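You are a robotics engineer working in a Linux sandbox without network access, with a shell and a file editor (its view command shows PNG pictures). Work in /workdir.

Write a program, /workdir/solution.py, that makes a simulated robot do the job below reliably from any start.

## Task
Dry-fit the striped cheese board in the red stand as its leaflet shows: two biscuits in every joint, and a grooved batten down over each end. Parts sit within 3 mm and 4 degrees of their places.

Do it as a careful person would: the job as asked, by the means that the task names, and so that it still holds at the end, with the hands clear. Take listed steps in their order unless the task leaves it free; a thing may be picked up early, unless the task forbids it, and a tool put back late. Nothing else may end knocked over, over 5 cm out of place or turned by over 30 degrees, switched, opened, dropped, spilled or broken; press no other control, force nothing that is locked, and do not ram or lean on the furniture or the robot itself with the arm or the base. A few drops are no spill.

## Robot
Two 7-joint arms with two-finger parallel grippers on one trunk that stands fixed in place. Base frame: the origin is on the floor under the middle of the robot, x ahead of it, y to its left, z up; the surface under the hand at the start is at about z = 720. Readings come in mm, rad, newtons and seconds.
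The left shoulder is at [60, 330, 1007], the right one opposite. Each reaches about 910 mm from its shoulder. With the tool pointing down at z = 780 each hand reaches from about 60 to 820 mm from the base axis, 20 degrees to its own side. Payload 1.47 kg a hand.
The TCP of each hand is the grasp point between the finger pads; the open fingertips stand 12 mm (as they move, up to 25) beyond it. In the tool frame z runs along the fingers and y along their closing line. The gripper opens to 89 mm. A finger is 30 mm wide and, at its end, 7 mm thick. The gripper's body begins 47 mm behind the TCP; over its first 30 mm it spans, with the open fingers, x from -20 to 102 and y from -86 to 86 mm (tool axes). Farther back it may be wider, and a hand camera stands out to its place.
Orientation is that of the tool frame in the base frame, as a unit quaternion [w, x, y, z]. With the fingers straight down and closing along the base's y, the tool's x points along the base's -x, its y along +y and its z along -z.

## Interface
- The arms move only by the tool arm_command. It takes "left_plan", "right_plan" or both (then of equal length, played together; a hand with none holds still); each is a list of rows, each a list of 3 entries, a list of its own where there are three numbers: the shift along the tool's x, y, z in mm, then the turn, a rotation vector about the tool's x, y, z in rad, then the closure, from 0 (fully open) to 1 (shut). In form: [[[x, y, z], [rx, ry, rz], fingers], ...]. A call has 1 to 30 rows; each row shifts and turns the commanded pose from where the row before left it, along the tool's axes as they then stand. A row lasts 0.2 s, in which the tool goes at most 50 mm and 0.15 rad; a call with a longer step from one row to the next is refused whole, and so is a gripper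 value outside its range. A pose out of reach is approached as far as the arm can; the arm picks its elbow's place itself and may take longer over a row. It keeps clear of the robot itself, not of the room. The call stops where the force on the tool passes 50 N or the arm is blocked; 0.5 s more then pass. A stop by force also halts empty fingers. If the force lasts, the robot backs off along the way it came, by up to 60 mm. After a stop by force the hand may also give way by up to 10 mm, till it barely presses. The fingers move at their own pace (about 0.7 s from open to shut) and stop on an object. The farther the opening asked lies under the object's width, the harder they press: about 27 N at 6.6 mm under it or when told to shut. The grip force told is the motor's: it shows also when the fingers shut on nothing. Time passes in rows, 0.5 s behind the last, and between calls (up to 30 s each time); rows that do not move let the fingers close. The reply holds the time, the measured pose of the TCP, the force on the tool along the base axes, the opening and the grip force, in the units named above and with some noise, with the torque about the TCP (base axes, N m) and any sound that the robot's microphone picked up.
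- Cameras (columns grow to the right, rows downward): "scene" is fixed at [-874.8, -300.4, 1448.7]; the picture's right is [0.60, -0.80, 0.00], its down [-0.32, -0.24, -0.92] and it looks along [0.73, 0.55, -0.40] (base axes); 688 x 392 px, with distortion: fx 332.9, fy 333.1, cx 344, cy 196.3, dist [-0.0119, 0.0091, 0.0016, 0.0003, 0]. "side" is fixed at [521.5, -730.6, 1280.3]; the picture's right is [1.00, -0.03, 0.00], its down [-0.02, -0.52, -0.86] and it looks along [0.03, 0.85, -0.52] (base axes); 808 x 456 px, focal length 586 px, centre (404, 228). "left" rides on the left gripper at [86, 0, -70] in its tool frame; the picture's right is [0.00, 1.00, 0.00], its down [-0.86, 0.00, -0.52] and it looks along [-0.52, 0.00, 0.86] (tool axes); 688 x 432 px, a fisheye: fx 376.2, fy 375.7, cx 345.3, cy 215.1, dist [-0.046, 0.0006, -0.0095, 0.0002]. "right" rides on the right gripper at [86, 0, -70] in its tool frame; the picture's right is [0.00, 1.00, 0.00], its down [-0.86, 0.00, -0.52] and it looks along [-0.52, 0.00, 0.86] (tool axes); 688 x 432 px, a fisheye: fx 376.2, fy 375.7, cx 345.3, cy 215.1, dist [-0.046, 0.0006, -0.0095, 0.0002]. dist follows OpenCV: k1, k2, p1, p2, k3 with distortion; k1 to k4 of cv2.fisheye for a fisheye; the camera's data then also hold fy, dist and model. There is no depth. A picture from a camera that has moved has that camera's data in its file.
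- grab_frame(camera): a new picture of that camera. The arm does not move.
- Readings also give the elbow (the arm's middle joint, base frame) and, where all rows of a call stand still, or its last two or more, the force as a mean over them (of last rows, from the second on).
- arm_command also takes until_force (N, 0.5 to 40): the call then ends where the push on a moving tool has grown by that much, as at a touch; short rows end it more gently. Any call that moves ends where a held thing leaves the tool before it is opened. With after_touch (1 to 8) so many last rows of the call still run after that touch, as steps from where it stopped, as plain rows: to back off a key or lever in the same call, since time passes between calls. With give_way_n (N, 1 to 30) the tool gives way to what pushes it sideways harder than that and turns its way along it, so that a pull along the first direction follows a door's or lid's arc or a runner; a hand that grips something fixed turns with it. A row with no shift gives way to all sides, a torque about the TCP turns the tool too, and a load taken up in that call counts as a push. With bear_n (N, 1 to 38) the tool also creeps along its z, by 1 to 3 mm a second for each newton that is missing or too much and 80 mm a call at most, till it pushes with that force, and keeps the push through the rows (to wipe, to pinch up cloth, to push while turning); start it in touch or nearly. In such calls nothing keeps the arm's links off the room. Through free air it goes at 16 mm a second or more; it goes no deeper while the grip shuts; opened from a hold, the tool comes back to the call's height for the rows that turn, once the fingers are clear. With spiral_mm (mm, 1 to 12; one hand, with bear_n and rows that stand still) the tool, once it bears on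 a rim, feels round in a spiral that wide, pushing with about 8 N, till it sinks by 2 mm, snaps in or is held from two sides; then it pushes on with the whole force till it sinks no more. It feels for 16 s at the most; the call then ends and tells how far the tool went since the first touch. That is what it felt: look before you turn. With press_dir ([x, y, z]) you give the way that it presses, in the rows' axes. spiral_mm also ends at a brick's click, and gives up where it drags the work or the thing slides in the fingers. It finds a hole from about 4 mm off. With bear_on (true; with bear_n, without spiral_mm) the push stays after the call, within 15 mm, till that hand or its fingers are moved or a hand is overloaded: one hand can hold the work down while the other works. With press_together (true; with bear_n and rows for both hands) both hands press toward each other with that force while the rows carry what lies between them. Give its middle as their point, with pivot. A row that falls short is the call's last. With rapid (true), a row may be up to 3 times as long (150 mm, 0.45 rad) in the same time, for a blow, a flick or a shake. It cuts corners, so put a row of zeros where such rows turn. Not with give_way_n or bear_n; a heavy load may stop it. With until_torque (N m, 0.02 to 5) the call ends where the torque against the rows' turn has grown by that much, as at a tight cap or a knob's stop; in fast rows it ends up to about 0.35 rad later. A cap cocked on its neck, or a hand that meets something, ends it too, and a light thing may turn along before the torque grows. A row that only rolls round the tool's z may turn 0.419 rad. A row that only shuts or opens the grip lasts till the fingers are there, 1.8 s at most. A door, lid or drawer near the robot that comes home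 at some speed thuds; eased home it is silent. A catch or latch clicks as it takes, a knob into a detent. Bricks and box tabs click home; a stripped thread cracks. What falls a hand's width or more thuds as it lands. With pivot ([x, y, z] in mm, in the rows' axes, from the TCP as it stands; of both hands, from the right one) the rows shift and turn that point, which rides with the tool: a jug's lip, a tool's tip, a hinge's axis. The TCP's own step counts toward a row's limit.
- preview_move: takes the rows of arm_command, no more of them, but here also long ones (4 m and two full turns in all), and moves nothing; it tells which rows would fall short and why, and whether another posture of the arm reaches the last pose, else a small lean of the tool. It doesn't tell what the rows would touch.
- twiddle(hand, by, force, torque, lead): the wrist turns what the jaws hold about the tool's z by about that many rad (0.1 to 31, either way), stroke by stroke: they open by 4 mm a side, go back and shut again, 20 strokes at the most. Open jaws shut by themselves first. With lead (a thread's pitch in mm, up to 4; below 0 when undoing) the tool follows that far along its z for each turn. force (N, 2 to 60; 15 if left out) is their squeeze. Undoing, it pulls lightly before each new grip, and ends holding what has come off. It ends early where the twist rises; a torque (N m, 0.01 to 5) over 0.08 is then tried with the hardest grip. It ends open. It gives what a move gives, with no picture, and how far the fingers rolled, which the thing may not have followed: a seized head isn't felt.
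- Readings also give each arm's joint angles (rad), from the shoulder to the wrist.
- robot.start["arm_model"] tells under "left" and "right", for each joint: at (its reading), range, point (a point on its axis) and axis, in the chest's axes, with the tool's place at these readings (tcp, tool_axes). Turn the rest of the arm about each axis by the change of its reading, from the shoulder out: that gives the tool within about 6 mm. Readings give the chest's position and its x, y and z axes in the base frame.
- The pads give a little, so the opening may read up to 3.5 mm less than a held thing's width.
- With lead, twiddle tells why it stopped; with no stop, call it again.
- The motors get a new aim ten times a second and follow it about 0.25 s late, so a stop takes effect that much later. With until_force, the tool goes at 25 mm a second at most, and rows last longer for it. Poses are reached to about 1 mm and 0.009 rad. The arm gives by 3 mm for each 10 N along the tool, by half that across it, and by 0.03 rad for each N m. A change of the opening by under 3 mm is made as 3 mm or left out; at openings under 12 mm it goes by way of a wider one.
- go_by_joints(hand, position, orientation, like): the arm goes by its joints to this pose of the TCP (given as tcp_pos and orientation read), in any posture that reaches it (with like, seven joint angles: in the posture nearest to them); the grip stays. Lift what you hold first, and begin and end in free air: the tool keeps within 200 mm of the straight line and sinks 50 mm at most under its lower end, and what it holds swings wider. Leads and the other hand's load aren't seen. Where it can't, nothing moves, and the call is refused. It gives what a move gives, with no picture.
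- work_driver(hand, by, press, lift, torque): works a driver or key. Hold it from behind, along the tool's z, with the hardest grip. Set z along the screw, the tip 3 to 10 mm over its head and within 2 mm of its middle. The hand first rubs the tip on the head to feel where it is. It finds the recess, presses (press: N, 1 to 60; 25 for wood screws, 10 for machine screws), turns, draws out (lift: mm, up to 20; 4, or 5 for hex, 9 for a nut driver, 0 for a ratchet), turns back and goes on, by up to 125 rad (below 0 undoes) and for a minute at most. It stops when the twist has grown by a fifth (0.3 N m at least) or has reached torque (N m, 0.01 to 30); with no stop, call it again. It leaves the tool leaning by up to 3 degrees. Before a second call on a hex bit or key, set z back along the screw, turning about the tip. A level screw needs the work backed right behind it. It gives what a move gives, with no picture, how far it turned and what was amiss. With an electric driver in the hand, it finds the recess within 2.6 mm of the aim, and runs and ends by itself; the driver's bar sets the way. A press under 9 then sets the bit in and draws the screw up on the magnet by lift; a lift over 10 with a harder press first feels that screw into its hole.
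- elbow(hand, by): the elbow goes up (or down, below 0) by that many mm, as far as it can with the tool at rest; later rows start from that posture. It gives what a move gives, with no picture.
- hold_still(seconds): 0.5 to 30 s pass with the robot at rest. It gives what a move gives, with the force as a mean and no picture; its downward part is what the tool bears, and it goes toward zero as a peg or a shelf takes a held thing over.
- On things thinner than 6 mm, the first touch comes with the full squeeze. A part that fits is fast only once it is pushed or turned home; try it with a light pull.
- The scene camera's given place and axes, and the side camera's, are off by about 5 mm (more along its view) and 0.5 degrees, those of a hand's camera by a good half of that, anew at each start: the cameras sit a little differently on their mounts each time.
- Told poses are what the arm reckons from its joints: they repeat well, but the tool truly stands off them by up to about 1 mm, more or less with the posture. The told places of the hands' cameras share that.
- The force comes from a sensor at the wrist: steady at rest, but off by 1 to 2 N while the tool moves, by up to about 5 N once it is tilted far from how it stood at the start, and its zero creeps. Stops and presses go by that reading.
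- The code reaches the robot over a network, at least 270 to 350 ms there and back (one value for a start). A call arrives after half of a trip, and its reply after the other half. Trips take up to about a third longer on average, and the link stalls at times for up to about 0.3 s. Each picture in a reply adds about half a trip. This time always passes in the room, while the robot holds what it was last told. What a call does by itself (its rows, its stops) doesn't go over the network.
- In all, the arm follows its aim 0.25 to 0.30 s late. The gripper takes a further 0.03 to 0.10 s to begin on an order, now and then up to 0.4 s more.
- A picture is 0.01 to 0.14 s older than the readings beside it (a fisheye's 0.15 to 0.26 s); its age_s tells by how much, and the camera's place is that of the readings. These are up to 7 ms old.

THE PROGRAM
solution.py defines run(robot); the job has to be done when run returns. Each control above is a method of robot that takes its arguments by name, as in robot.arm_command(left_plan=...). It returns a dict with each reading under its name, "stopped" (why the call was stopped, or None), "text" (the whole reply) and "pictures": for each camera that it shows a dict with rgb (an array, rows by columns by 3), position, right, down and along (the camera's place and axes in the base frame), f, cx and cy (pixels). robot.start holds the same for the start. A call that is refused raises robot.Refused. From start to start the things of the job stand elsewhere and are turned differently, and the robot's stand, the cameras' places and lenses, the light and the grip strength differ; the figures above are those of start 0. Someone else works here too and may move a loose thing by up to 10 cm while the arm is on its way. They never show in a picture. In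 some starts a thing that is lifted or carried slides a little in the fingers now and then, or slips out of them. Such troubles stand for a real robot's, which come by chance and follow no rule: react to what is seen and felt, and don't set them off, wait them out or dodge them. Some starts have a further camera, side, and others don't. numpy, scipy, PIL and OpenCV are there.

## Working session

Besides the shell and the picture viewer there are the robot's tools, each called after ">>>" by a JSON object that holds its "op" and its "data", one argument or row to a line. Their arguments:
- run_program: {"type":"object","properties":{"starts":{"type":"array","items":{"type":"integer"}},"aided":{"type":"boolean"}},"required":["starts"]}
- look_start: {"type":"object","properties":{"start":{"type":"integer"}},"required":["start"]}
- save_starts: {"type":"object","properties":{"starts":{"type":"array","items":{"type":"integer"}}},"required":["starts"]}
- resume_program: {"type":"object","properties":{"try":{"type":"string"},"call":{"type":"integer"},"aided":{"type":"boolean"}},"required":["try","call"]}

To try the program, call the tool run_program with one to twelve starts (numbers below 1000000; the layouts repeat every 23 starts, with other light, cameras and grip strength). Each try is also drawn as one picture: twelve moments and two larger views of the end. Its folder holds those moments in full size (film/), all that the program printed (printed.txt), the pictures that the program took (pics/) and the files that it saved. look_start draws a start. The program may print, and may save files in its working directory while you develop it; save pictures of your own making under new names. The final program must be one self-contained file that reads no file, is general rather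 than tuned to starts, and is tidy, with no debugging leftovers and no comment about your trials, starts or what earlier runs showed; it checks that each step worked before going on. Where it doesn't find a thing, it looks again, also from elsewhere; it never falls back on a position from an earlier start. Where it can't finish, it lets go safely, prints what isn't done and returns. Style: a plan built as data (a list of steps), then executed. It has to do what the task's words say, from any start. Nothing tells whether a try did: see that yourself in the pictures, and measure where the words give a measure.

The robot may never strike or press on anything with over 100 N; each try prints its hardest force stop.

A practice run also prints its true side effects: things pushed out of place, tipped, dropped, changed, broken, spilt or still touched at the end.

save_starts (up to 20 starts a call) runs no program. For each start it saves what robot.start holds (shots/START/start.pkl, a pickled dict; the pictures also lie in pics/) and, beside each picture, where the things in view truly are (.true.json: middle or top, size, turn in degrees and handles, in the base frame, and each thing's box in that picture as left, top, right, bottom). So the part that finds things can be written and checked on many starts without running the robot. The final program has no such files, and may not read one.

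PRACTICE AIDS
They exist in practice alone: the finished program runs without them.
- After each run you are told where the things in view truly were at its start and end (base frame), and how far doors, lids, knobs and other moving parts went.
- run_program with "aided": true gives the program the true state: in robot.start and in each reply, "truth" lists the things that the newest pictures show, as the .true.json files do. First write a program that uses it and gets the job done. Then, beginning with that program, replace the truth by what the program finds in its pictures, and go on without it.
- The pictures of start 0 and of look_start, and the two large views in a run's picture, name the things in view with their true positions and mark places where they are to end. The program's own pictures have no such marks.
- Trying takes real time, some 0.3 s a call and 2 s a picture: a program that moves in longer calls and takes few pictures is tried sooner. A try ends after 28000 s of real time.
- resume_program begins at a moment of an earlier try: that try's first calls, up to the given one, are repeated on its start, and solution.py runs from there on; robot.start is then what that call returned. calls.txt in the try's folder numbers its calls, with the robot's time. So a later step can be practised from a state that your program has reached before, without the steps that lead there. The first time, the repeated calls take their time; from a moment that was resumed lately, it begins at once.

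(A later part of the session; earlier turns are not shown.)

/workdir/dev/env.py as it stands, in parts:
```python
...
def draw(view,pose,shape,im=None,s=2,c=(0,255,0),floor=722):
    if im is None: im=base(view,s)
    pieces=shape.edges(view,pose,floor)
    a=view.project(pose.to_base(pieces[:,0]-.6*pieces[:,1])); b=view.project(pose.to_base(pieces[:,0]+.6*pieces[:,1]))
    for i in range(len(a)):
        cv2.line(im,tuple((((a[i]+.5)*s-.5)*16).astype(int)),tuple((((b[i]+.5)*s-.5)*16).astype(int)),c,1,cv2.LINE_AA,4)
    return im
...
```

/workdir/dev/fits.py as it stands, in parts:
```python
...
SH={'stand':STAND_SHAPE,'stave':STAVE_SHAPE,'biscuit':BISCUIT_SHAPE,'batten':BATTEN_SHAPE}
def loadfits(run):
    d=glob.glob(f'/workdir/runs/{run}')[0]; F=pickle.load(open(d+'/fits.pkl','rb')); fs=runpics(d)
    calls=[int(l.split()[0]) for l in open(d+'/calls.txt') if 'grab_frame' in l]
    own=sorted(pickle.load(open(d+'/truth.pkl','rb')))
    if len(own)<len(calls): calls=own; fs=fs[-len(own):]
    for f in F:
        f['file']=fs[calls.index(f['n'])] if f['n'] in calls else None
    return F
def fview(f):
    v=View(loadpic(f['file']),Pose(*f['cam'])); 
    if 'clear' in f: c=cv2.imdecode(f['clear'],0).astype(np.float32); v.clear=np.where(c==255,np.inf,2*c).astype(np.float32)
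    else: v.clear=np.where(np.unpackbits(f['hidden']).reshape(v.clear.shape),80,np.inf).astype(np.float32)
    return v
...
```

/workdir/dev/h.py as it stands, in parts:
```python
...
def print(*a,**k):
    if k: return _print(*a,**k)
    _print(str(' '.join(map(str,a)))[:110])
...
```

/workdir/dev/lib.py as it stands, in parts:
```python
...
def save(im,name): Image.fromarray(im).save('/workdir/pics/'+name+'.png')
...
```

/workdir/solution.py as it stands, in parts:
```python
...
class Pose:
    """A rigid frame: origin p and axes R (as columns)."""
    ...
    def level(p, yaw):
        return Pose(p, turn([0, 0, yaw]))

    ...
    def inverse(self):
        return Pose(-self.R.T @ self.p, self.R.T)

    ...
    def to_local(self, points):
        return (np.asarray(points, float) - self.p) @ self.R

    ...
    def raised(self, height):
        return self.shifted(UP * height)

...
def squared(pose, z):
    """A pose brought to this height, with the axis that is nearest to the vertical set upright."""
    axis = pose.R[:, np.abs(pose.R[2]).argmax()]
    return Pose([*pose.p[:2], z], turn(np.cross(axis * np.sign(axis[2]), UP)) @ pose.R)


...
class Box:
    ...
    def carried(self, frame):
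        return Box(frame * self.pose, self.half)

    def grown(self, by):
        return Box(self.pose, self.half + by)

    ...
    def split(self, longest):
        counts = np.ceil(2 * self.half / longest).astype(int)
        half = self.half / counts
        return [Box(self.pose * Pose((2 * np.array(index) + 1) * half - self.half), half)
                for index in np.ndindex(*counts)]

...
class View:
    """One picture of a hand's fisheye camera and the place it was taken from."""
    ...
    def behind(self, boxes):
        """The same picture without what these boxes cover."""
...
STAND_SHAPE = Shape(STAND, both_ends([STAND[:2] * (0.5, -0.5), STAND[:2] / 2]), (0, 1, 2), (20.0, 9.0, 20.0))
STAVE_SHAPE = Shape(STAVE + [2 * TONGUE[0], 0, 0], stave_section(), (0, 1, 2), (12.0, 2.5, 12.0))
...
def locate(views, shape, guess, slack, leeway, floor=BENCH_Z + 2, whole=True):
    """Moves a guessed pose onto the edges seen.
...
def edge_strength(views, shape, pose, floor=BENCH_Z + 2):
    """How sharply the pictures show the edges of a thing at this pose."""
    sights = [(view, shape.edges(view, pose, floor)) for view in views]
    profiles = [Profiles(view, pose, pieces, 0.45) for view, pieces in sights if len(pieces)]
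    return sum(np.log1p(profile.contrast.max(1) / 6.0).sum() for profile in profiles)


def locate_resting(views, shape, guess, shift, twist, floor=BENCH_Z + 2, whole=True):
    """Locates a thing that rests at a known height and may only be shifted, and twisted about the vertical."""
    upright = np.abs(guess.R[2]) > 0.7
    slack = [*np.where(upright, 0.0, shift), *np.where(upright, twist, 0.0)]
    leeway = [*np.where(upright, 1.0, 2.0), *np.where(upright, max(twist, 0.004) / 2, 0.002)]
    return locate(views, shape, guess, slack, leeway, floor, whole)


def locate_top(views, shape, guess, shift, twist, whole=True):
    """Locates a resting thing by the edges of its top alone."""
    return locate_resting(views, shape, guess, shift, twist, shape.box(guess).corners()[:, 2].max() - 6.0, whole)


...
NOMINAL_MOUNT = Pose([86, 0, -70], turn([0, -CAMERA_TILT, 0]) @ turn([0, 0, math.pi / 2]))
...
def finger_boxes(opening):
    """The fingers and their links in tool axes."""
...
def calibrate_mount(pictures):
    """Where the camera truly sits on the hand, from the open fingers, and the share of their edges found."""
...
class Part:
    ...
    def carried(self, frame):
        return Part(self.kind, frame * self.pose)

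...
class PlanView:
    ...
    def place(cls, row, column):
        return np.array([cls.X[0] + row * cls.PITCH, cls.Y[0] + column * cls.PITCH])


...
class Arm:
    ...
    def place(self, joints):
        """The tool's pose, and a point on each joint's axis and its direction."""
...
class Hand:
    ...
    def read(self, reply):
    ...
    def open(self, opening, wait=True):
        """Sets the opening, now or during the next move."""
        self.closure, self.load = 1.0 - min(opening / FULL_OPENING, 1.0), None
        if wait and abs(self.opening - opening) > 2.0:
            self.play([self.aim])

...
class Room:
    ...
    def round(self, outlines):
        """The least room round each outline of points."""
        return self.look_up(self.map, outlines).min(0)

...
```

View /workdir/pics/m.png

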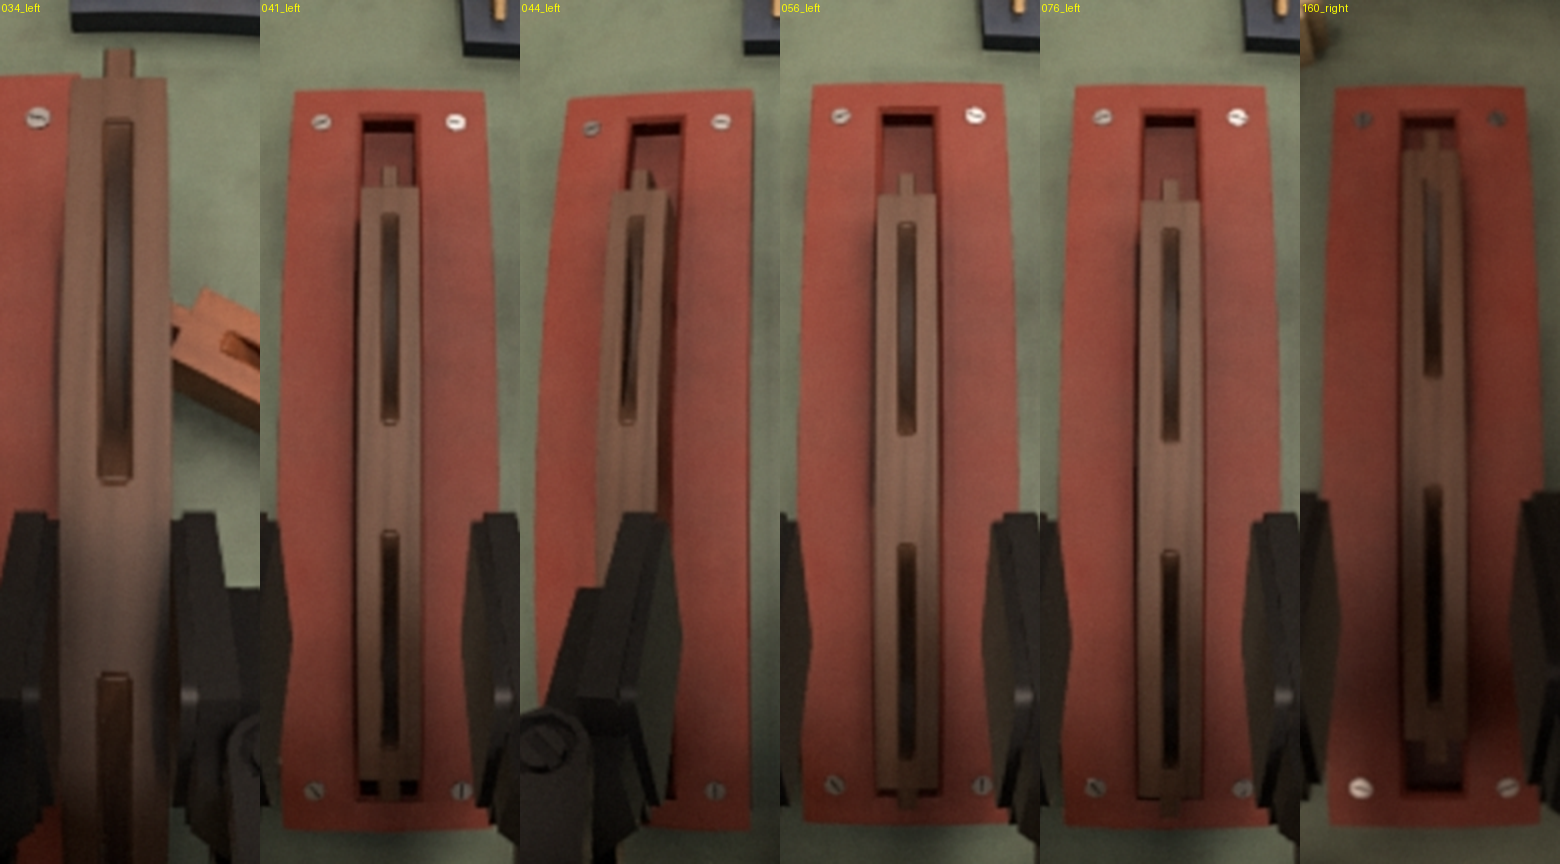

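```bash
cd /workdir; cat src/10_camera.py | sed -n 60,144p; cat src/14_gripper.py | sed -n 20,56p; grep -n "def view" -A12 src/30_hand.py; grep -n "def allow_for" -A8 src/30_hand.py; cat dev/t67.py
```

```text
    return Pose([*pose.p[:2], z], turn(np.cross(axis * np.sign(axis[2]), UP)) @ pose.R)


@dataclass
class Box:
    pose: Pose
    half: np.ndarray

    @staticmethod
    def between(low, high):
        return Box(Pose(np.add(low, high) / 2), np.abs(np.subtract(high, low)) / 2)

    def carried(self, frame):
        return Box(frame * self.pose, self.half)

    def grown(self, by):
        return Box(self.pose, self.half + by)

    def distance(self, points):
        """Distance of points from the surface, below zero inside."""
        beyond = np.abs(self.pose.to_local(points)) - self.half
        return np.linalg.norm(np.maximum(beyond, 0), axis=-1) + np.minimum(beyond.max(-1), 0)

    def points(self, spacing):
        """Points over the surface."""
        axes = [np.linspace(-h, h, int(2 * h / spacing) + 2) for h in self.half]
        grid = np.stack(np.meshgrid(*axes), -1).reshape(-1, 3)
        return self.pose.to_base(grid[np.any(np.abs(grid) > self.half - 1e-6, axis=1)])

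    def corners(self):
        return self.points(np.inf)

    def split(self, longest):
        counts = np.ceil(2 * self.half / longest).astype(int)
        half = self.half / counts
        return [Box(self.pose * Pose((2 * np.array(index) + 1) * half - self.half), half)
                for index in np.ndindex(*counts)]

    def gap(self, other):
        return min(a.distance([*b.points(6.0), b.pose.p]).min() for a, b in ((self, other), (other, self)))


class View:
    """One picture of a hand's fisheye camera and the place it was taken from."""

    def __init__(self, picture, camera, bench=None):
        self.rgb = np.asarray(picture["rgb"], np.float32)
        self.focal = np.array([picture["f"], picture["fy"]])
        self.centre = np.array([picture["cx"], picture["cy"]])
        self.dist = picture["dist"]
        self.camera = camera
        self.bench = bench  # the bench's colour in this camera
        self.clear = np.full(self.rgb.shape[:2], np.inf, np.float32)  # how far each line of sight is free

    def project(self, points, camera=None):
        local = (camera or self.camera).to_local(points)
        radius = np.hypot(local[..., 0], local[..., 1]) + 1e-9
        angle = np.minimum(np.arctan2(radius, local[..., 2]), 1.4)
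        scale = angle * np.polyval([*self.dist[::-1], 1.0], angle * angle) / radius
        return self.centre + self.focal * local[..., :2] * scale[..., None]

    def sample(self, points):
        """Colours at base-frame points, and whether each is in the picture and not covered."""
        pixels = self.project(points).astype(np.float32)
        flat = pixels.reshape(-1, pixels.shape[-2], 2)
        colours = cv2.remap(self.rgb, flat, None, cv2.INTER_LINEAR, borderMode=cv2.BORDER_REPLICATE)
        clear = cv2.remap(self.clear, flat, None, cv2.INTER_NEAREST, borderValue=0.0).reshape(pixels.shape[:-1])
        inside = np.linalg.norm(pixels - self.centre, axis=-1) < 0.95 * self.focal[0]
        return colours.reshape(*clear.shape, 3), inside & (np.linalg.norm(points - self.camera.p, axis=-1) < clear)

    def uncovered(self):
        view = copy.copy(self)
        view.clear = np.full_like(self.clear, np.inf)
        return view

    def behind(self, boxes):
        """The same picture without what these boxes cover."""
        view = copy.copy(self)
        for piece in itertools.chain(*[box.split(30.0) for box in boxes]):
            outline = cv2.convexHull(np.round(self.project(piece.corners())).astype(np.int32))
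            cover = cv2.fillConvexPoly(np.full_like(self.clear, np.inf), outline, float(piece.distance(self.camera.p)))
            view.clear = np.minimum(view.clear, cover)
        return view


              (x, 28.0, tip - 62, tip - 40), (x, 53.0 - 0.25 * y, -80, -38)]
    return [Box.between((-half_width, side * y, low), (half_width, side * (y + thickness), high))
            for half_width, thickness, low, high in stages for side in (1, -1)]


def open_finger_edges():
    """What the camera sees of the fully open fingers against the background, in tool axes."""
    lines = [((15, 47.3, 10.2), (15, 50.8, 10.2), 1, (0, 0, 1)),
             ((11, 44.4, 10.2), (-9, 44.4, 10.1), 3, (0, 0, 1)),
             ((-14.25, 44.4, 5), (-14.25, 44.4, -20), 4, (-1, 0, 0)),
             ((15, 52.1, 8.5), (15, 52.1, -5), 2, (0, 1, 0)),
             ((15, 53.1, -9), (15, 53.15, -27), 3, (0, 1, 0)),
             ((9, 65.2, -36.8), (9, 71.5, -43.1), 2, (0, 0.74, 0.67))]
    pieces = facing(np.array([piece for line in lines for piece in cut_edge(*line)]), NOMINAL_MOUNT.p)
    return np.concatenate([pieces, pieces * [1, -1, 1]])


def calibrate_mount(pictures):
    """Where the camera truly sits on the hand, from the open fingers, and the share of their edges found."""
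    view, edges = View(pictures[0], NOMINAL_MOUNT), open_finger_edges()
    view.rgb = np.mean([picture["rgb"] for picture in pictures], axis=0, dtype=np.float32)
    across = np.arange(-7, 7.1, 0.4)
    grid = np.stack(np.meshgrid(across, across, np.arange(-8, 8.1, 1.0)), -1).reshape(-1, 3)
    profiles = Profiles(view, Pose(), edges, 10.0, brighter_outside=True)
    score = profiles.support(-grid @ NOMINAL_MOUNT.R.T @ edges[:, 2].T)
    view.camera = NOMINAL_MOUNT.nudged([*grid[score.argmax()], 0, 0, 0])
    for reach in (1.5, 0.9):
        pieces, pixels = Profiles(view, Pose(), edges, reach, brighter_outside=True).peaks(2.0)

        def gaps(x):
            return edge_gaps(view, NOMINAL_MOUNT.nudged(x[:6]), Pose(), pieces, pixels) - x[6]

        step = solve(gaps, [3, 3, 4, 0.005, 0.005, 0.005, 0.2])
        view.camera = NOMINAL_MOUNT.nudged(step[:6])
    return view.camera, np.sum(np.abs(gaps(step)) < 0.8) / len(edges)


284:    def view(self, picture=None, tool=None):
285-        """A new view, or that of a picture taken earlier from this tool pose."""
286-        picture, tool = picture or self.picture(), tool or self.tool
287-        fingers = [box.grown(0.7).carried(tool) for box in finger_boxes(self.opening)]
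288-        return View(picture, tool * self.mount, self.bench).behind(fingers)
289-
290-
72:    def allow_for(self, height_error):
73-        self.height_error += height_error
74-        self.tool, self.aim = self.tool.raised(-height_error), self.aim.raised(-height_error)
75-
76-    # Room and reach
77-
78-    def stretch(self, tool):
79-        wrist = tool.to_local(self.shoulder) + [0, 0, WRIST_BEHIND]
80-        return math.hypot(math.hypot(wrist[0], wrist[1]) - WRIST_OFFSET, wrist[2])
exec(open('/workdir/dev/fits.py').read().split("if __name__")[0])
ims=[]
for a in sys.argv[1:]:
    r,n=a.split(':'); F=[f for f in loadfits(r) if f['n']==int(n) and f['shape']!='batten']; im=None
    for f in F[-2:]:
        v=fview(f); im=draw(v,Pose(*f['pose']),SH[f['shape']],im,s=2,floor=f['floor'])
    ims.append(crop(im,v,F[-1]['pose'][0]+[0,0,80],2,640,864))
save(hst(ims),'a')
```

```bash
cd /workdir; cat > dev/replay.py <<'E'
exec(open('/workdir/solution.py').read())
import json,glob
from PIL import Image
def pic(run,name):
    d=json.load(open(f'/workdir/runs/{run}/pics/{name}.json')); d['rgb']=np.array(Image.open(f'/workdir/runs/{run}/pics/{name}.png').convert('RGB')); return d
def tool_of(d):
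    R=np.column_stack([d['right'],d['down'],d['along']]); u,_,vt=np.linalg.svd(R)
    return Pose(d['position'],u@vt)*NOMINAL_MOUNT.inverse()
def mounts(run):
    out={}
    for side in ('left','right'):
        names=[f.split('/')[-1][:-5] for f in sorted(glob.glob(f'/workdir/runs/{run}/pics/*_{side}.json'))][1:3]
        out[side]=calibrate_mount([pic(run,n) for n in names])[0]
    return out
def view_of(run,name,M,opening,dz=0.0):
    d=pic(run,name); tool=tool_of(d).raised(-dz)
    return View(d,tool*M[name.split('_')[1]]).behind([b.grown(0.7).carried(tool) for b in finger_boxes(opening)])
E
cat > /tmp/r1.py <<'E'
exec(open('/workdir/dev/replay.py').read())
run='037_start100'; M=mounts(run)
stand=Pose.level([725,0,730],math.pi/2)
v=view_of(run,'022_left',M,18)
p,sh=locate([v],STAND_SHAPE,stand,[8,6,5,0,0,0.015],[3,3,3,.004,.004,.008],734); print('stand',p.p.round(1),sh); dz=p.p[2]-730; stand=squared(p,730)
for n in ['041_left','044_left','056_left','059_left','061_left','076_left','078_left','081_left']:
    v=view_of(run,n,M,30,dz); place=stand*Pose([0,0,15])
    out=[]
    for al in (8,14,20):
        q,s=locate_top([v],STAVE_SHAPE,place,(al,4,4),0.03); out.append(f'{al}: {place.to_local(q.p).round(1)} {s:.2f} es {edge_strength([v],STAVE_SHAPE,q,756):.1f}')
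    print(n,' | '.join(out))
# the pick-up
for n in ['025_left','027_left']:
    v=view_of(run,n,M,30,dz); g=Pose.level([670,268,737],math.radians(3))
    for dx in (-10,-5,0,5,10):
        q,s=locate_resting([v],STAVE_SHAPE,g*Pose([dx,0,0]),(25,7,7) if n[:3]=='025' else 5.0,0.08,722); print(n,dx,g.to_local(q.p).round(1),round(s,2),end=' | ')
    print()
for n in ['025_left','027_left','034_left']:
    t=tool_of(pic(run,n)); print(n,t.p.round(1),t.R[:,2].round(2))
E
python3 /tmp/r1.py
```

```text
stand [724.4  -2.  730.2] 1.0
041_left 8: [-6.6  0.4  1.7] 0.67 es 82.7 | 14: [13.   0.5  0.5] 0.97 es 87.4 | 20: [13.   0.5  0.5] 0.97 es 87.4
044_left 8: [-7.8  0.6 -0.1] 0.67 es 39.7 | 14: [-7.7  0.6 -0. ] 0.67 es 39.8 | 20: [-7.8  0.6 -0.1] 0.67 es 39.7
056_left 8: [-7.8 -0.1 -0.5] 0.50 es 81.2 | 14: [-7.8 -0.1 -0.5] 0.50 es 81.2 | 20: [17.6 -0.1  0.4] 0.94 es 84.0
059_left 8: [-7.8 -0.2  0. ] 0.67 es 41.9 | 14: [-7.8 -0.2  0. ] 0.67 es 41.9 | 20: [-7.8 -0.2  0. ] 0.67 es 41.9
061_left 8: [-8.2  0.  -0.7] 0.50 es 61.0 | 14: [-8.2  0.  -0.7] 0.50 es 61.0 | 20: [17.7  0.2  1. ] 0.96 es 66.1
076_left 8: [-7.8  0.3 -0.3] 0.50 es 81.7 | 14: [-7.8  0.3 -0.3] 0.50 es 81.7 | 20: [20.   0.3  2. ] 0.83 es 81.8
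078_left 8: [-7.7  0.4 -0.4] 0.73 es 38.0 | 14: [-7.6  0.4 -0.4] 0.73 es 38.0 | 20: [-7.6  0.4 -0.4] 0.73 es 38.0
081_left 8: [-7.9  0.2 -0.4] 0.55 es 62.1 | 14: [-7.9  0.2 -0.4] 0.55 es 62.1 | 20: [19.1  0.2 -0.1] 0.92 es 65.3
025_left -10 [-0.2 -3.1 -0.2] 0.92 | 025_left -5 [-0.2 -3.1 -0.3] 0.92 | 025_left 0 [-0.2 -3.1 -0.3] 1.0 | 025_left 5 [-0.2 -3.1 -0.3] 0.92 | 025_left 10 [-0.2 -3.1 -0.3] 1.0 | 
027_left -10 [-8.4 -2.8  0.1] 0.33 | 027_left -5 [ 0.2 -2.9 -0.4] 0.67 | 027_left 0 [ 0.2 -2.9 -0.4] 0.67 | 027_left 5 [ 0.2 -2.9 -0.4] 0.67 | 027_left 10 [ 6.7 -2.9  0.2] 0.0 | 
025_left [621.  267.6 848.6] [ 0.62  0.02 -0.79]
027_left [655.4 264.6 790.2] [ 0.62  0.03 -0.79]
034_left [678.6  12.7 806. ] [-0.01 -0.62 -0.79]
```

```bash
cd /workdir; cat src/16_parts.py | sed -n 1,50p; cat > /tmp/r2.py <<'E'
exec(open('/workdir/dev/replay.py').read())
run='037_start100'; M=mounts(run)
v=view_of(run,'034_left',M,18,0.2); t=tool_of(pic(run,'034_left'))
t0=tool_of(pic(run,'027_left'))
part=Pose.level([669.9,264.9,737],math.radians(3))
for d in (19,22,25):
    g=t0.raised(-d-8); exp=t*g.inverse()*part
    print(d,exp.p.round(1), round(math.degrees(exp.yaw),1))
    leeway = [5, 0.5, 3, 0.003, 0.003, 0.005]
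    for along,whole in ((10,False),(2,True),(20,False)):
        q,s=locate([v],STAVE_SHAPE,exp,[along,0.6,9,0,0,0],leeway,whole=whole); print('   ',along,whole,exp.to_local(q.p).round(1),round(s,2),q.p.round(1),round(edge_strength([v],STAVE_SHAPE,q),1))
E
python3 /tmp/r2.py
```

```text
# ---------------------------------------------------------------- the parts and the leaflet

@dataclass(eq=False)
class Kind:
    """A kind of part and how it is handled."""
    name: str
    wood: str
    shape: Shape
    symmetries: tuple  # the axes about which a half turn leaves it the same
    leans: tuple  # of the tool toward its far end, in degrees, best first
    spots: tuple  # for the fingertips, best first: how far along it and how far down its sides
    slack_axis: int  # about which it may be tilted a little as it goes in
    travel: float  # how far it goes down into its joint
    push: float  # the force that seats it, in N

    @property
    def outline(self):
        """Its shape without what tells its sides apart."""
        return BATTEN_OUTLINE if self.shape is BATTEN_SHAPE else self.shape


def stave_kind(name, wood, symmetries):
    spots = tuple((along, 19.0) for along in (0, -15, 15, -30, 30, -45))
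    return Kind(name, wood, STAVE_SHAPE, symmetries, (38, 44, 50, 56, 30), spots, 0, POCKET[2], 8.0)


BOTTOM_STAVE = stave_kind("slotted walnut stave", "walnut", (2,))
TOP_STAVE = stave_kind("plain walnut stave", "walnut", (2,))
MAPLE_STAVE = stave_kind("maple stave", "maple", (0, 1, 2))
CHERRY_STAVE = stave_kind("cherry stave", "cherry", (0, 1, 2))
OVAL_BISCUIT = Kind("biscuit", "beech", BISCUIT_SHAPE, (0, 1, 2), (40, 46, 52, 58, 32, 24), ((3, 9.0),),
                    0, BISCUIT[2] / 2, 4.0)
GROOVED_BATTEN = Kind("batten", "oak", BATTEN_SHAPE, (0,), (42, 36, 48, 54, 30, 60, 68), ((-2, 48), (-2, 60), (-2, 72)),
                      2, BATTEN[2], 8.0)


@dataclass(eq=False)
class Part:
    kind: Kind
    pose: Pose
    free: bool = False  # not in a rack, holder or joint
    fallen: bool = False  # not upright

    @property
    def box(self):
        return self.kind.shape.box(self.pose)

    @property
    def floor(self):
        """The height from which it is in sight."""
19 [678.1  -1.8 779.9] -90.0
    10 False [13.1  0.4 -2.6] 0.88 [678.5 -14.9 777.3] 38.1
    2 True [ 1.9  0.5 -2.9] 0.67 [678.5  -3.7 777. ] 39.6
    20 False [13.1  0.4 -2.6] 0.88 [678.5 -14.9 777.3] 38.1
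22 [678.1  -1.8 782.9] -90.0
    10 False [13.1  0.4 -5.6] 0.88 [678.5 -14.9 777.3] 38.1
    2 True [ 1.9  0.5 -5.9] 0.67 [678.5  -3.7 777. ] 39.6
    20 False [13.1  0.4 -5.6] 0.88 [678.5 -14.9 777.3] 38.1
25 [678.1  -1.8 785.9] -90.0
    10 False [13.1  0.4 -8.6] 0.88 [678.5 -14.9 777.3] 38.1
    2 True [ 1.9  0.5 -8.9] 0.67 [678.5  -3.7 777. ] 39.6
    20 False [13.1  0.4 -8.6] 0.88 [678.5 -14.9 777.3] 38.1
```

```bash
cd /workdir; cat dev/fits.py | head -40; grep -n "fits\|def locate" dev/h.py | head -20; ls runs/*/fits.pkl | wc -l; ls -d runs/03[0-6]_* | wc -l
```

```text
# dev/fits.py RUN i j ... : overlays of logged fits ; importable helpers
exec(open('/workdir/dev/env.py').read())
SH={'stand':STAND_SHAPE,'stave':STAVE_SHAPE,'biscuit':BISCUIT_SHAPE,'batten':BATTEN_SHAPE}
def loadfits(run):
    d=glob.glob(f'/workdir/runs/{run}')[0]; F=pickle.load(open(d+'/fits.pkl','rb')); fs=runpics(d)
    calls=[int(l.split()[0]) for l in open(d+'/calls.txt') if 'grab_frame' in l]
    own=sorted(pickle.load(open(d+'/truth.pkl','rb')))
    if len(own)<len(calls): calls=own; fs=fs[-len(own):]
    for f in F:
        f['file']=fs[calls.index(f['n'])] if f['n'] in calls else None
    return F
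def fview(f):
    v=View(loadpic(f['file']),Pose(*f['cam'])); 
    if 'clear' in f: c=cv2.imdecode(f['clear'],0).astype(np.float32); v.clear=np.where(c==255,np.inf,2*c).astype(np.float32)
    else: v.clear=np.where(np.unpackbits(f['hidden']).reshape(v.clear.shape),80,np.inf).astype(np.float32)
    return v
def crop(im,v,p,s,w=600,h=700):
    u=v.project(p)*s; x=int(np.clip(u[0]-w/2,0,im.shape[1]-w)); y=int(np.clip(u[1]-h/2,0,max(0,im.shape[0]-h))); return im[y:y+h,x:x+w]
def overlay(F,n,s=2,w=500,h=860):
    im=None
    for f in F:
        if f['n']==n:
            v=fview(f); im=draw(v,Pose(*f['pose']),SH[f['shape']],im,s=s,floor=f['floor']); p=f['pose'][0]
    im=crop(im,v,p,s,w,h).copy(); cv2.putText(im,str(n),(5,20),0,.7,(255,255,0),2); return im
if __name__=='__main__':
    F=loadfits(sys.argv[1]); s=int(os.environ.get('S',2))
    save(hst([overlay(F,int(n),s,int(os.environ.get('W',450)),int(os.environ.get('H',860))) for n in sys.argv[2:]]),'a')
95:    _pk.dump(_ST,open('strays.pkl','wb')); _pk.dump(_FITS,open('fits.pkl','wb')); _pk.dump(_TR,open('truth.pkl','wb'))
133
60
```

```bash
cd /workdir; cat > /tmp/r3.py <<'E'
exec(open('/workdir/dev/fits.py').read().split("if __name__")[0])
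F=loadfits('036_start83')
print({k:(v if k not in('clear','hidden') else 0) for k,v in F[30].items()})
from collections import Counter
print(Counter((f['shape'],tuple(np.round(f['slack'],3)),f.get('whole')) for f in F if 'slack' in f).most_common(12))
E
python3 /tmp/r3.py; sed -n 55,80p dev/h.py | cut -c1-260
```

```text
{'n': 101, 'cam': (array([680.05,  -7.72, 942.61]), array([[-1.  ,  0.  ,  0.  ],
       [ 0.  ,  0.99, -0.12],
       [-0.  , -0.12, -0.99]])), 'clear': 0, 'shape': 'stave', 'guess': (array([679.83,  -0.65, 805.98]), array([[ 0., -1., -0.],
       [ 1.,  0., -0.],
       [ 0., -0.,  1.]])), 'pose': (array([679.87,  -0.68, 805.76]), array([[ 0., -1., -0.],
       [ 1.,  0., -0.],
       [ 0., -0.,  1.]])), 'q': np.float64(0.6666666666666666), 'slack': [10, 0.6, 9, 0, 0, 0], 'leeway': [5, 0.5, 3, 0.003, 0.003, 0.005], 'floor': 722.0, 'file': '/workdir/runs/036_start83/pics/127_left.png'}
[(('batten', (np.float64(6.0), np.float64(6.0), np.float64(0.0), np.float64(0.0), np.float64(0.0), np.float64(0.3)), None), 60), (('batten', (np.int64(8), np.int64(0), np.int64(4), np.int64(0), np.int64(0), np.int64(0)), None), 28), (('stave', (np.float64(14.0), np.float64(1.5), np.float64(0.0), np.float64(0.0), np.float64(0.0), np.float64(0.012)), None), 24), (('stave', (np.float64(14.0), np.float64(5.0), np.float64(0.0), np.float64(0.0), np.float64(0.0), np.float64(0.025)), None), 24), (('stand', (np.float64(7.0), np.float64(4.0), np.float64(0.0), np.float64(0.0), np.float64(0.0), np.float64(0.015)), None), 17), (('batten', (np.float64(4.0), np.float64(4.0), np.float64(0.0), np.float64(0.0), np.float64(0.0), np.float64(0.06)), None), 10), (('biscuit', (np.float64(4.0), np.float64(0.6), np.float64(0.0), np.float64(0.0), np.float64(0.0), np.float64(0.0)), None), 9), (('biscuit',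 (np.float64(9.333), np.float64(7.0), np.float64(0.0), np.float64(0.0), np.float64(0.0), np.float64(0.08)), None), 8), (('biscuit', (np.float64(5.0), np.float64(5.0), np.float64(0.0), np.float64(0.0), np.float64(0.0), np.float64(0.04)), None), 8), (('biscuit', (np.int64(8), np.int64(0), np.int64(0), np.int64(0), np.int64(0), np.int64(0)), None), 8), (('batten', (np.float64(8.0), np.float64(4.0), np.float64(0.0), np.float64(0.0), np.float64(0.0), np.float64(0.03)), None), 8), (('batten', (np.float64(4.0), np.float64(4.0), np.float64(0.0), np.float64(0.0), np.float64(0.0), np.float64(0.2)), None), 8)]
_wrap(Job,'see_fitted',lambda r,j,*a,**k:_log('   check',r and (r[0].p-r[1].p)@j.stand.R))
_wrap(Job,'check'); _wrap(Job,'put_back',None,lambda j,h:_log('PUTBACK'))
_wrap(Job,'recover',None,lambda j:_log('RECOVER',j.active.side,_st(j.active.tool),'w',j.active.opening))
_wrap(Job,'take_aim',lambda r,j,hold,step:_log('   aim',(r[0].pose.p-hold.part.pose.p)@j.stand.R,'%.0f'%(1000*turn_between(hold.part.pose.R,r[0].pose.R)[2]),'over %.1f'%r[1]))
_wrap(Job,'fit',None,lambda j,step:_log('STEP',step.name))
_wrap(Job,'set_aside',None,lambda j,part,step:_log('ASIDE',part.kind.name,part.pose.p))
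_wrap(Job,'take',None,lambda j,hold:_log('  take',hold.part.kind.name,hold.part.pose.p,'yaw %.1f'%np.degrees(hold.part.pose.yaw),hold.grip.hand.side,'tilt',hold.tilt))
def _true(kind,p):
    T=_N.get('truth') or []; T=T.get('things',T) if isinstance(T,dict) else T
    T=sorted([t for t in T if isinstance(t,dict) and _SH[id(kind.shape)] in t.get('name','') and 'centre' in t],key=lambda t:np.linalg.norm(t['centre']-p))
    return ' TRUE%s err%s yaw%s tilt%s'%(np.array(T[0]['centre']).astype(int),p-T[0]['centre'],T[0].get('yaw'),T[0].get('tilt')) if T else ''
def _pp(part): return '%s %s up%s yaw%d'%(part.kind.name[:8],part.pose.p,part.pose.R[2].round(2).tolist(),np.degrees(part.pose.yaw))+_true(part.kind,part.pose.p)
_ST=[]
def _keep(tag,views,shape,pose,wooden,**k):
    _ST.append(dict(tag=tag,call=_N['call'],views=[dict(n=v.n,cam=(v.camera.p,v.camera.R),bench=v.bench,clear=cv2.imencode('.png',np.minimum(v.clear/2,255).astype(np.uint8))[1]) for v in views],shape=_SH[id(shape)],pose=pose and (pose.p,pose.R),wooden=[(b.pose
_wrap(StrayWood,'sharpened',lambda r,s,shape,guess:(_keep('sharp',s.raw,shape,r,s.wooden,guess=(guess.p,guess.R)),_log('   sharpened',_d(r,guess),'like %.2f'%s.likeness(shape,r))))
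_wrap(globals(),'locate_offered',lambda r,views,shape,exp:(_keep('offer',views,shape,r,[],guess=(exp.p,exp.R)),_log('   offered',_d(r,exp),'%.2f'%mean_edge_strength(views,shape,r))))
_wrap(Job,'drag',lambda r,j,hold,shift:_log('  DRAGGED',shift,_pp(hold.part)))
_swinit=StrayWood.__init__
def _sw(s,views,wooden,*a): _swinit(s,views,wooden,*a); s.raw=views; s.wooden=wooden
StrayWood.__init__=_sw
_wrap(StrayWood,'find',lambda r,s,shape,area:(_keep('find',s.raw,shape,r[0],s.wooden,area=np.packbits(area),q=r[1]),_log('   find',_SH[id(shape)],r[0] and r[0].p,'like %.2f'%r[1])))
_wrap(Job,'study',lambda r,j,part:_log('  STUDIED',_pp(part)))
_wrap(Job,'see_offered',lambda r,j,g,grip:_log('  OFFERED',r,_pp(g.held())))
_wrap(Job,'take_over',lambda r,j,g,grip:_log('  TAKEN OVER')); _wrap(Job,'retrieve')
_wrap(Job,'set_down',lambda r,*a,**k:_log('  SETDOWN',_pp(r)))
```

```bash
cd /workdir; cat > /tmp/r4.py <<'E'
exec(open('/workdir/dev/fits.py').read().split("if __name__")[0])
import sys
runs=[d.split('/')[-2] for d in sorted(glob.glob('/workdir/runs/03[0-6]_*/fits.pkl'))]
out=[]
for r in runs[int(sys.argv[1])::2]:
    try: F=loadfits(r)
    except Exception as e: continue
    for i,f in enumerate(F):
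        if f['file'] is None: continue
        s=np.array(f['slack'],float)
        if f['shape'] in('stave','batten') and np.allclose(s,[8,4,0,0,0,.03]):
            v=fview(f); g=Pose(*f['guess']); sh=SH[f['shape']]; rec=dict(kind='check',run=r,n=f['n'],shape=f['shape'],z=g.p[2],fits={})
            for al in (0,-14,14,-7,7,-21,21,-28,28):
                q,share=locate_top([v],sh,g*Pose([al,0,0]),(8.,4.,4.),0.03)
                rec['fits'][al]=(g.to_local(q.p)[0],share,edge_strength([v],sh,q,f['floor']))
            out.append(rec)
        if f['shape']=='stave' and np.allclose(s,[10,.6,9,0,0,0]):
            g=Pose(*f['guess']); f2=F[i+1]; v=fview(f)
            nxt=next((h for h in F[i+2:] if h['shape']=='stave' and np.allclose(np.array(h['slack'],float),[8,4,0,0,0,.03])),None)
            out.append(dict(kind='held',run=r,n=f['n'],fits=[(g.to_local(h['pose'][0]),h['q'],edge_strength([v],STAVE_SHAPE,Pose(*h['pose']))) for h in (f,f2)],
                 check=nxt and (nxt['n'],(nxt['pose'][0]-nxt['guess'][0])@g.R[:,0],nxt['q'])))
pickle.dump(out,open(f'/tmp/ds{sys.argv[1]}.pkl','wb'))
E
export OMP_NUM_THREADS=1; time (python3 /tmp/r4.py 0 & python3 /tmp/r4.py 1; wait)
cat > /tmp/r5.py <<'E'
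import pickle,numpy as np
D=pickle.load(open('/tmp/ds0.pkl','rb'))+pickle.load(open('/tmp/ds1.pkl','rb'))
H=[d for d in D if d['kind']=='held']; print(len(H))
for d in H:
    a,b=d['fits']
    if abs(a[0][0]-b[0][0])>2.5 or abs(a[0][0])>3: print(d['run'],d['n'],*[f"{x[0][0]:.1f} z{x[0][2]:.1f} q{x[1]:.2f} e{x[2]:.1f} |" for x in (a,b)],d['check'] and '%d %.1f %.2f'%d['check'])
for sh in ('stave','batten'):
    C=[d for d in D if d['kind']=='check' and d['shape']==sh]; q=np.array([d['fits'][0][1] for d in C]); print(sh,len(C),np.percentile(q,[1,5,10,25,50]).round(2))
    for d in C:
        f=d['fits']; b=max((f[k] for k in (0,-14,14)),key=lambda x:x[1])
        if abs(b[0]-f[0][0])>2 : print(' ',d['run'],d['n'],round(d['z']),*['%.1f q%.2f e%.1f |'%f[k] for k in (0,-14,14)])
E
python3 /tmp/r5.py | head -70
```

```text
293
031_start59 130 0.4 z-0.8 q0.50 e40.2 | -3.0 z-41.9 q1.00 e20.0 | 137 -0.0 0.97
031_start61 36 -1.5 z-1.9 q0.83 e41.3 | 1.1 z-40.0 q1.00 e20.5 | 44 1.0 1.00
032_start54 25 10.9 z-0.7 q0.67 e38.1 | 0.9 z-2.6 q0.79 e40.4 | 33 -1.5 1.00
035_start77 25 11.0 z-0.8 q0.88 e39.2 | 1.5 z-2.2 q0.93 e42.3 | 33 -0.4 1.00
036_start111 28 -6.8 z-1.0 q1.00 e46.9 | -6.8 z-1.0 q1.00 e46.9 | 36 7.5 1.00
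030_start27 129 0.5 z0.5 q1.00 e48.1 | -2.8 z-60.6 q1.00 e76.9 | 137 -0.4 1.00
031_start52 144 0.1 z0.0 q1.00 e42.6 | -2.8 z-58.9 q1.00 e97.9 | 152 -0.2 0.97
031_start54 25 13.7 z-0.5 q0.75 e38.2 | 0.2 z-49.0 q1.00 e23.1 | 32 7.5 0.58
032_start57 449 4.0 z-6.4 q1.00 e36.9 | 4.0 z-6.4 q1.00 e36.9 | 456 -2.4 0.67
036_start91 31 -7.4 z-6.6 q0.89 e46.0 | -7.4 z-6.6 q0.89 e46.0 | 37 4.8 1.00
stave 320 [0.67 0.75 0.83 0.83 0.97]
  035_start92 90 779 0.4 q0.83 e147.2 | -9.4 q0.91 e112.2 | 7.9 q0.67 e112.6 |
  036_start86 140 813 0.2 q0.67 e116.1 | -7.5 q0.33 e90.0 | 8.9 q0.75 e94.9 |
  031_start54 32 745 7.5 q0.58 e80.9 | -13.9 q0.83 e85.7 | 8.0 q0.50 e81.0 |
  031_start54 34 745 7.7 q0.83 e45.1 | -13.5 q1.00 e44.3 | 7.7 q0.83 e45.1 |
  031_start54 46 745 8.1 q0.42 e44.6 | -21.6 q0.50 e43.5 | 8.1 q0.50 e49.1 |
  031_start58 139 813 0.7 q0.75 e88.9 | -9.0 q0.58 e73.0 | 17.7 q0.83 e74.0 |
  032_start66 87 779 0.3 q0.67 e147.9 | -8.0 q0.91 e116.5 | 9.0 q0.50 e108.4 |
  035_start95 88 779 1.4 q0.95 e67.0 | -16.6 q0.50 e46.8 | 7.3 q1.00 e56.4 |
batten 282 [0.38 0.75 0.88 1.   1.  ]
  031_start57 622 813 -0.8 q0.38 e25.2 | -9.9 q0.50 e27.8 | 16.5 q0.50 e27.4 |
  031_start57 624 813 -1.7 q0.14 e19.1 | -13.1 q0.20 e11.1 | 17.3 q0.50 e28.9 |
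  031_start57 644 813 -0.3 q0.44 e25.7 | -9.5 q0.50 e26.2 | 17.3 q0.50 e26.9 |
  031_start52 340 813 -0.1 q0.62 e66.4 | -15.9 q0.38 e33.1 | 15.9 q0.75 e39.1 |
  032_start66 683 813 4.0 q0.50 e35.0 | -13.3 q0.62 e35.8 | 10.9 q0.50 e40.2 |
  032_start66 685 813 -3.8 q0.38 e28.1 | -12.1 q0.43 e24.3 | 12.3 q0.50 e40.1 |
  032_start66 687 813 -4.4 q0.50 e37.1 | -15.3 q0.77 e27.2 | 11.5 q0.50 e37.9 |
  032_start66 713 813 5.5 q0.50 e34.0 | -11.5 q0.56 e35.6 | 12.5 q0.50 e40.8 |
  032_start66 715 813 -4.5 q0.38 e27.8 | -12.4 q0.50 e26.9 | 12.0 q0.50 e38.9 |
real	2m35.833s
user	5m1.929s
sys	0m1.849s
```

```bash
cd /workdir; cat > /tmp/r6.py <<'E'
exec(open('/workdir/dev/fits.py').read().split("if __name__")[0])
ims=[]
for r,n in (('036_start111',28),('036_start91',31),('032_start57',449),('035_start77',25)):
    F=[f for f in loadfits(r) if f['n']==n and f['shape']=='stave']
    print(r,[(f['slack'],Pose(*f['guess']).to_local(f['pose'][0]).round(1),round(f['q'],2)) for f in F])
    f=F[0]; v=fview(f); im=draw(v,Pose(*f['pose']),STAVE_SHAPE,None,s=2,floor=f['floor']); ims.append(im[:640,560:820])
    ims.append(draw(v,Pose(*f['guess']),STAVE_SHAPE,None,s=2,floor=f['floor'])[:640,630:750])
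save(hst(ims),'a')
E
python3 /tmp/r6.py; grep -n -B1 -A12 "STEP stave 1" runs/036_start111/log.txt | cut -c1-170 | head -24
```

```text
036_start111 [([10, 0.6, 9, 0, 0, 0], array([-6.8,  0.1, -1. ]), np.float64(1.0)), ([2, 0.6, 9, 0, 0, 0], array([-6.8,  0.1, -1. ]), np.float64(1.0))]
036_start91 [([10, 0.6, 9, 0, 0, 0], array([-7.4,  0. , -6.6]), np.float64(0.89)), ([2, 0.6, 9, 0, 0, 0], array([-7.4,  0. , -6.6]), np.float64(0.89))]
032_start57 [([10, 0.6, 9, 0, 0, 0], array([ 4. ,  0.1, -6.4]), np.float64(1.0)), ([2, 0.6, 9, 0, 0, 0], array([ 4. ,  0.1, -6.4]), np.float64(1.0)), ([np.float64(5.0), np.float64(1.5), np.float64(0.0), np.float64(0.0), np.float64(0.0), np.float64(0.012)], array([ 0.5,  0.6, -0.3]), np.float64(1.0)), ([np.float64(5.0), np.float64(5.0), np.float64(0.0), np.float64(0.0), np.float64(0.0), np.float64(0.025)], array([ 0.5,  0.6, -0.3]), np.float64(1.0))]
035_start77 [([10, 0.6, 9, 0, 0, 0], array([11. , -0. , -0.8]), np.float64(0.88)), ([2, 0.6, 9, 0, 0, 0], array([ 1.5,  0. , -2.2]), np.float64(0.93))]
9-  16   47.3       fit stand pic 16 d[0.6 0.7 0.7] r[-3.  3. -0.] q1.00 
10:  16   47.3 STEP stave 1, the slotted walnut stave
11-  19   55.6     posture left [ 0.7 -0.4 -0.9  2.1 -0.3  0.9 -0. ] like [ 0.7 -0.4 -0.9  2.1 -0.3  0.9  0. ]
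12-  20   59.3     travel left [683.8 257.5 835.2] az-1 pi0 le50 miss 0.6 q [-0.3  0.7  0.7  2.1  0.8 -0.7 -0.8]
13-  21   59.3       fit stave pic 21 d[ 1.1  0.5 -0.6] r[-0.  0.  5.] q0.97 
14-  22   61.7     travel left [732.1 256.2 789.5] az-1 pi0 le50 miss 0.6 q [-0.2  0.9  0.6  1.9  0.7 -0.6 -0.9]
15-  23   61.7       fit stave pic 23 d[-0.3  0.3 -0.9] r[ 0. -0. -4.] q0.67 
16-  23   61.7   take slotted walnut stave [751.  256.2 737. ] yaw 178.9 left tilt 0
17-  24   64.6     feel False [-0.2 -0.8 -0. ] f [-0.8  1.2  1.2] w 29.6
18-  25   66.0     shut w 18.0 f [-0.4  0.9  1.1] err [-0.4 -0.5 -0.5]
19-  27   72.2     travel left [730.   20.  795.4] az-90 pi0 le50 miss 0.6 q [-0.2  1.3  0.9  1.1  0.   0.8 -1.5]
20-  28   72.2       fit stave pic 28 d[-6.8  0.1 -1. ] r[-1. -1. -3.] q1.00 
21-  28   72.2       fit stave pic 28 d[-6.8  0.1 -1. ] r[-1. -1. -3.] q1.00 
22-  28   72.2       fit stand pic 28 d[1.  0.1 0. ] r[ 0. -0.  3.] q1.00 
```

View /workdir/pics/a.png

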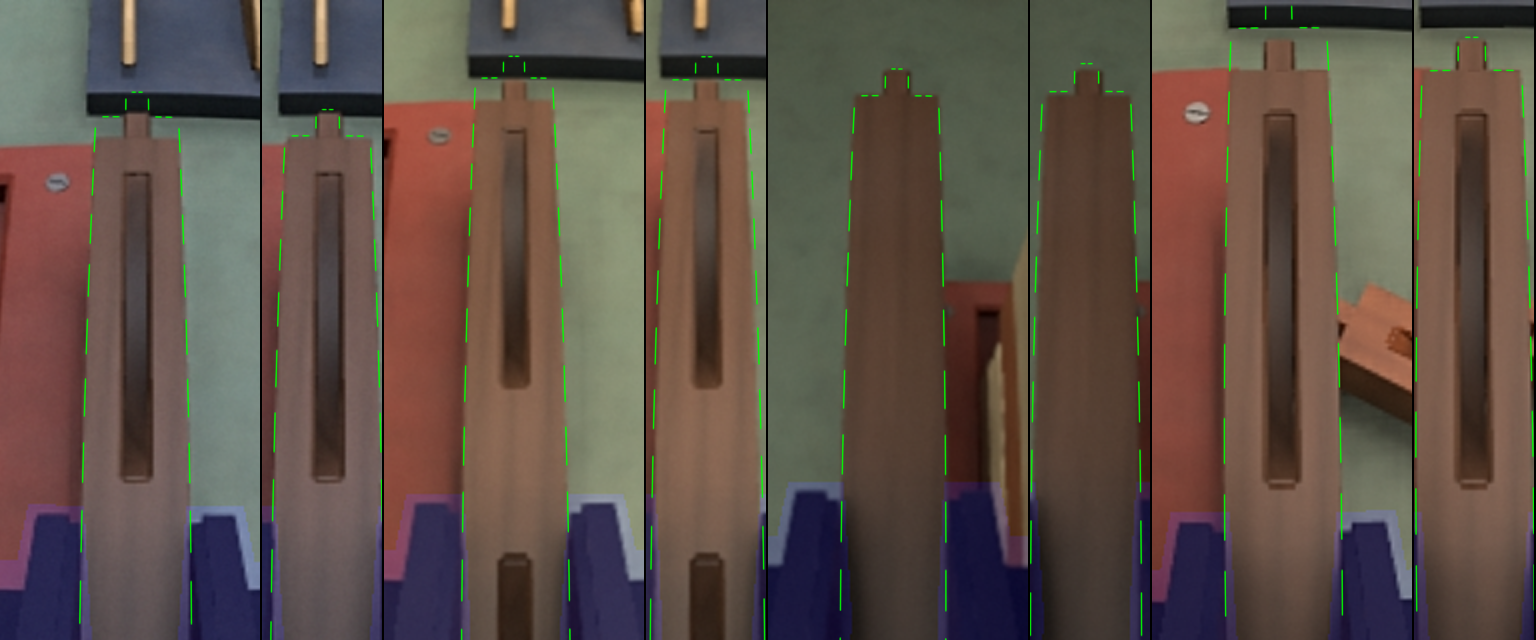

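```bash
cd /workdir; cat > /tmp/r7.py <<'E'
import pickle,numpy as np
D=pickle.load(open('/tmp/ds0.pkl','rb'))+pickle.load(open('/tmp/ds1.pkl','rb'))
for sh in ('stave','batten'):
  C=[d for d in D if d['kind']=='check' and d['shape']==sh and abs(d['fits'][0][0])<2 and d['fits'][0][1]>0.6]
  for off in (7,14):
    res={}
    for d in C:
        f=d['fits']; t=f[0][0]
        for s in (off,-off):
            near=f[s]; c=[f[s],f[s-14],f[s+14]]
            def cls(x): return 'none' if x[1]<=0.6 else 'right' if abs(x[0]-t)<2 else 'ACCEPT' if abs(x[0]-s)<1.8 else 'wrong'
            for name,b in (('near',near),('share',max(c,key=lambda x:x[1])),('es',max(c,key=lambda x:x[2])),('prod',max(c,key=lambda x:x[1]*x[2])),('prod3',max(c,key=lambda x:x[1]*x[2]**3))):
                res.setdefault(name,{}).setdefault(cls(b),0); res[name][cls(b)]+=1
    print(sh,off); [print('   ',k,v) for k,v in res.items()]
  print('normal', {n:sum(abs(max([d['fits'][k] for k in (0,-14,14)],key=key)[0]-d['fits'][0][0])>2 for d in C) for n,key in (('share',lambda x:x[1]),('es',lambda x:x[2]),('prod',lambda x:x[1]*x[2]),('prod3',lambda x:x[1]*x[2]**3))},len(C))
E
python3 /tmp/r7.py
```

```text
stave 7
    near {'right': 600, 'none': 1, 'ACCEPT': 1}
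    share {'right': 599, 'wrong': 3}
    es {'right': 602}
    prod {'right': 602}
    prod3 {'right': 602}
stave 14
    near {'none': 475, 'wrong': 125, 'ACCEPT': 2}
    share {'right': 584, 'wrong': 18}
    es {'right': 602}
    prod {'right': 601, 'wrong': 1}
    prod3 {'right': 602}
normal {'share': np.int64(5), 'es': np.int64(0), 'prod': np.int64(1), 'prod3': np.int64(0)} 301
batten 7
    near {'right': 488}
    share {'right': 488}
    es {'right': 488}
    prod {'right': 488}
    prod3 {'right': 488}
batten 14
    near {'none': 410, 'wrong': 49, 'ACCEPT': 29}
    share {'right': 487, 'wrong': 1}
    es {'right': 488}
    prod {'right': 488}
    prod3 {'right': 488}
normal {'share': np.int64(1), 'es': np.int64(0), 'prod': np.int64(0), 'prod3': np.int64(0)} 244
```

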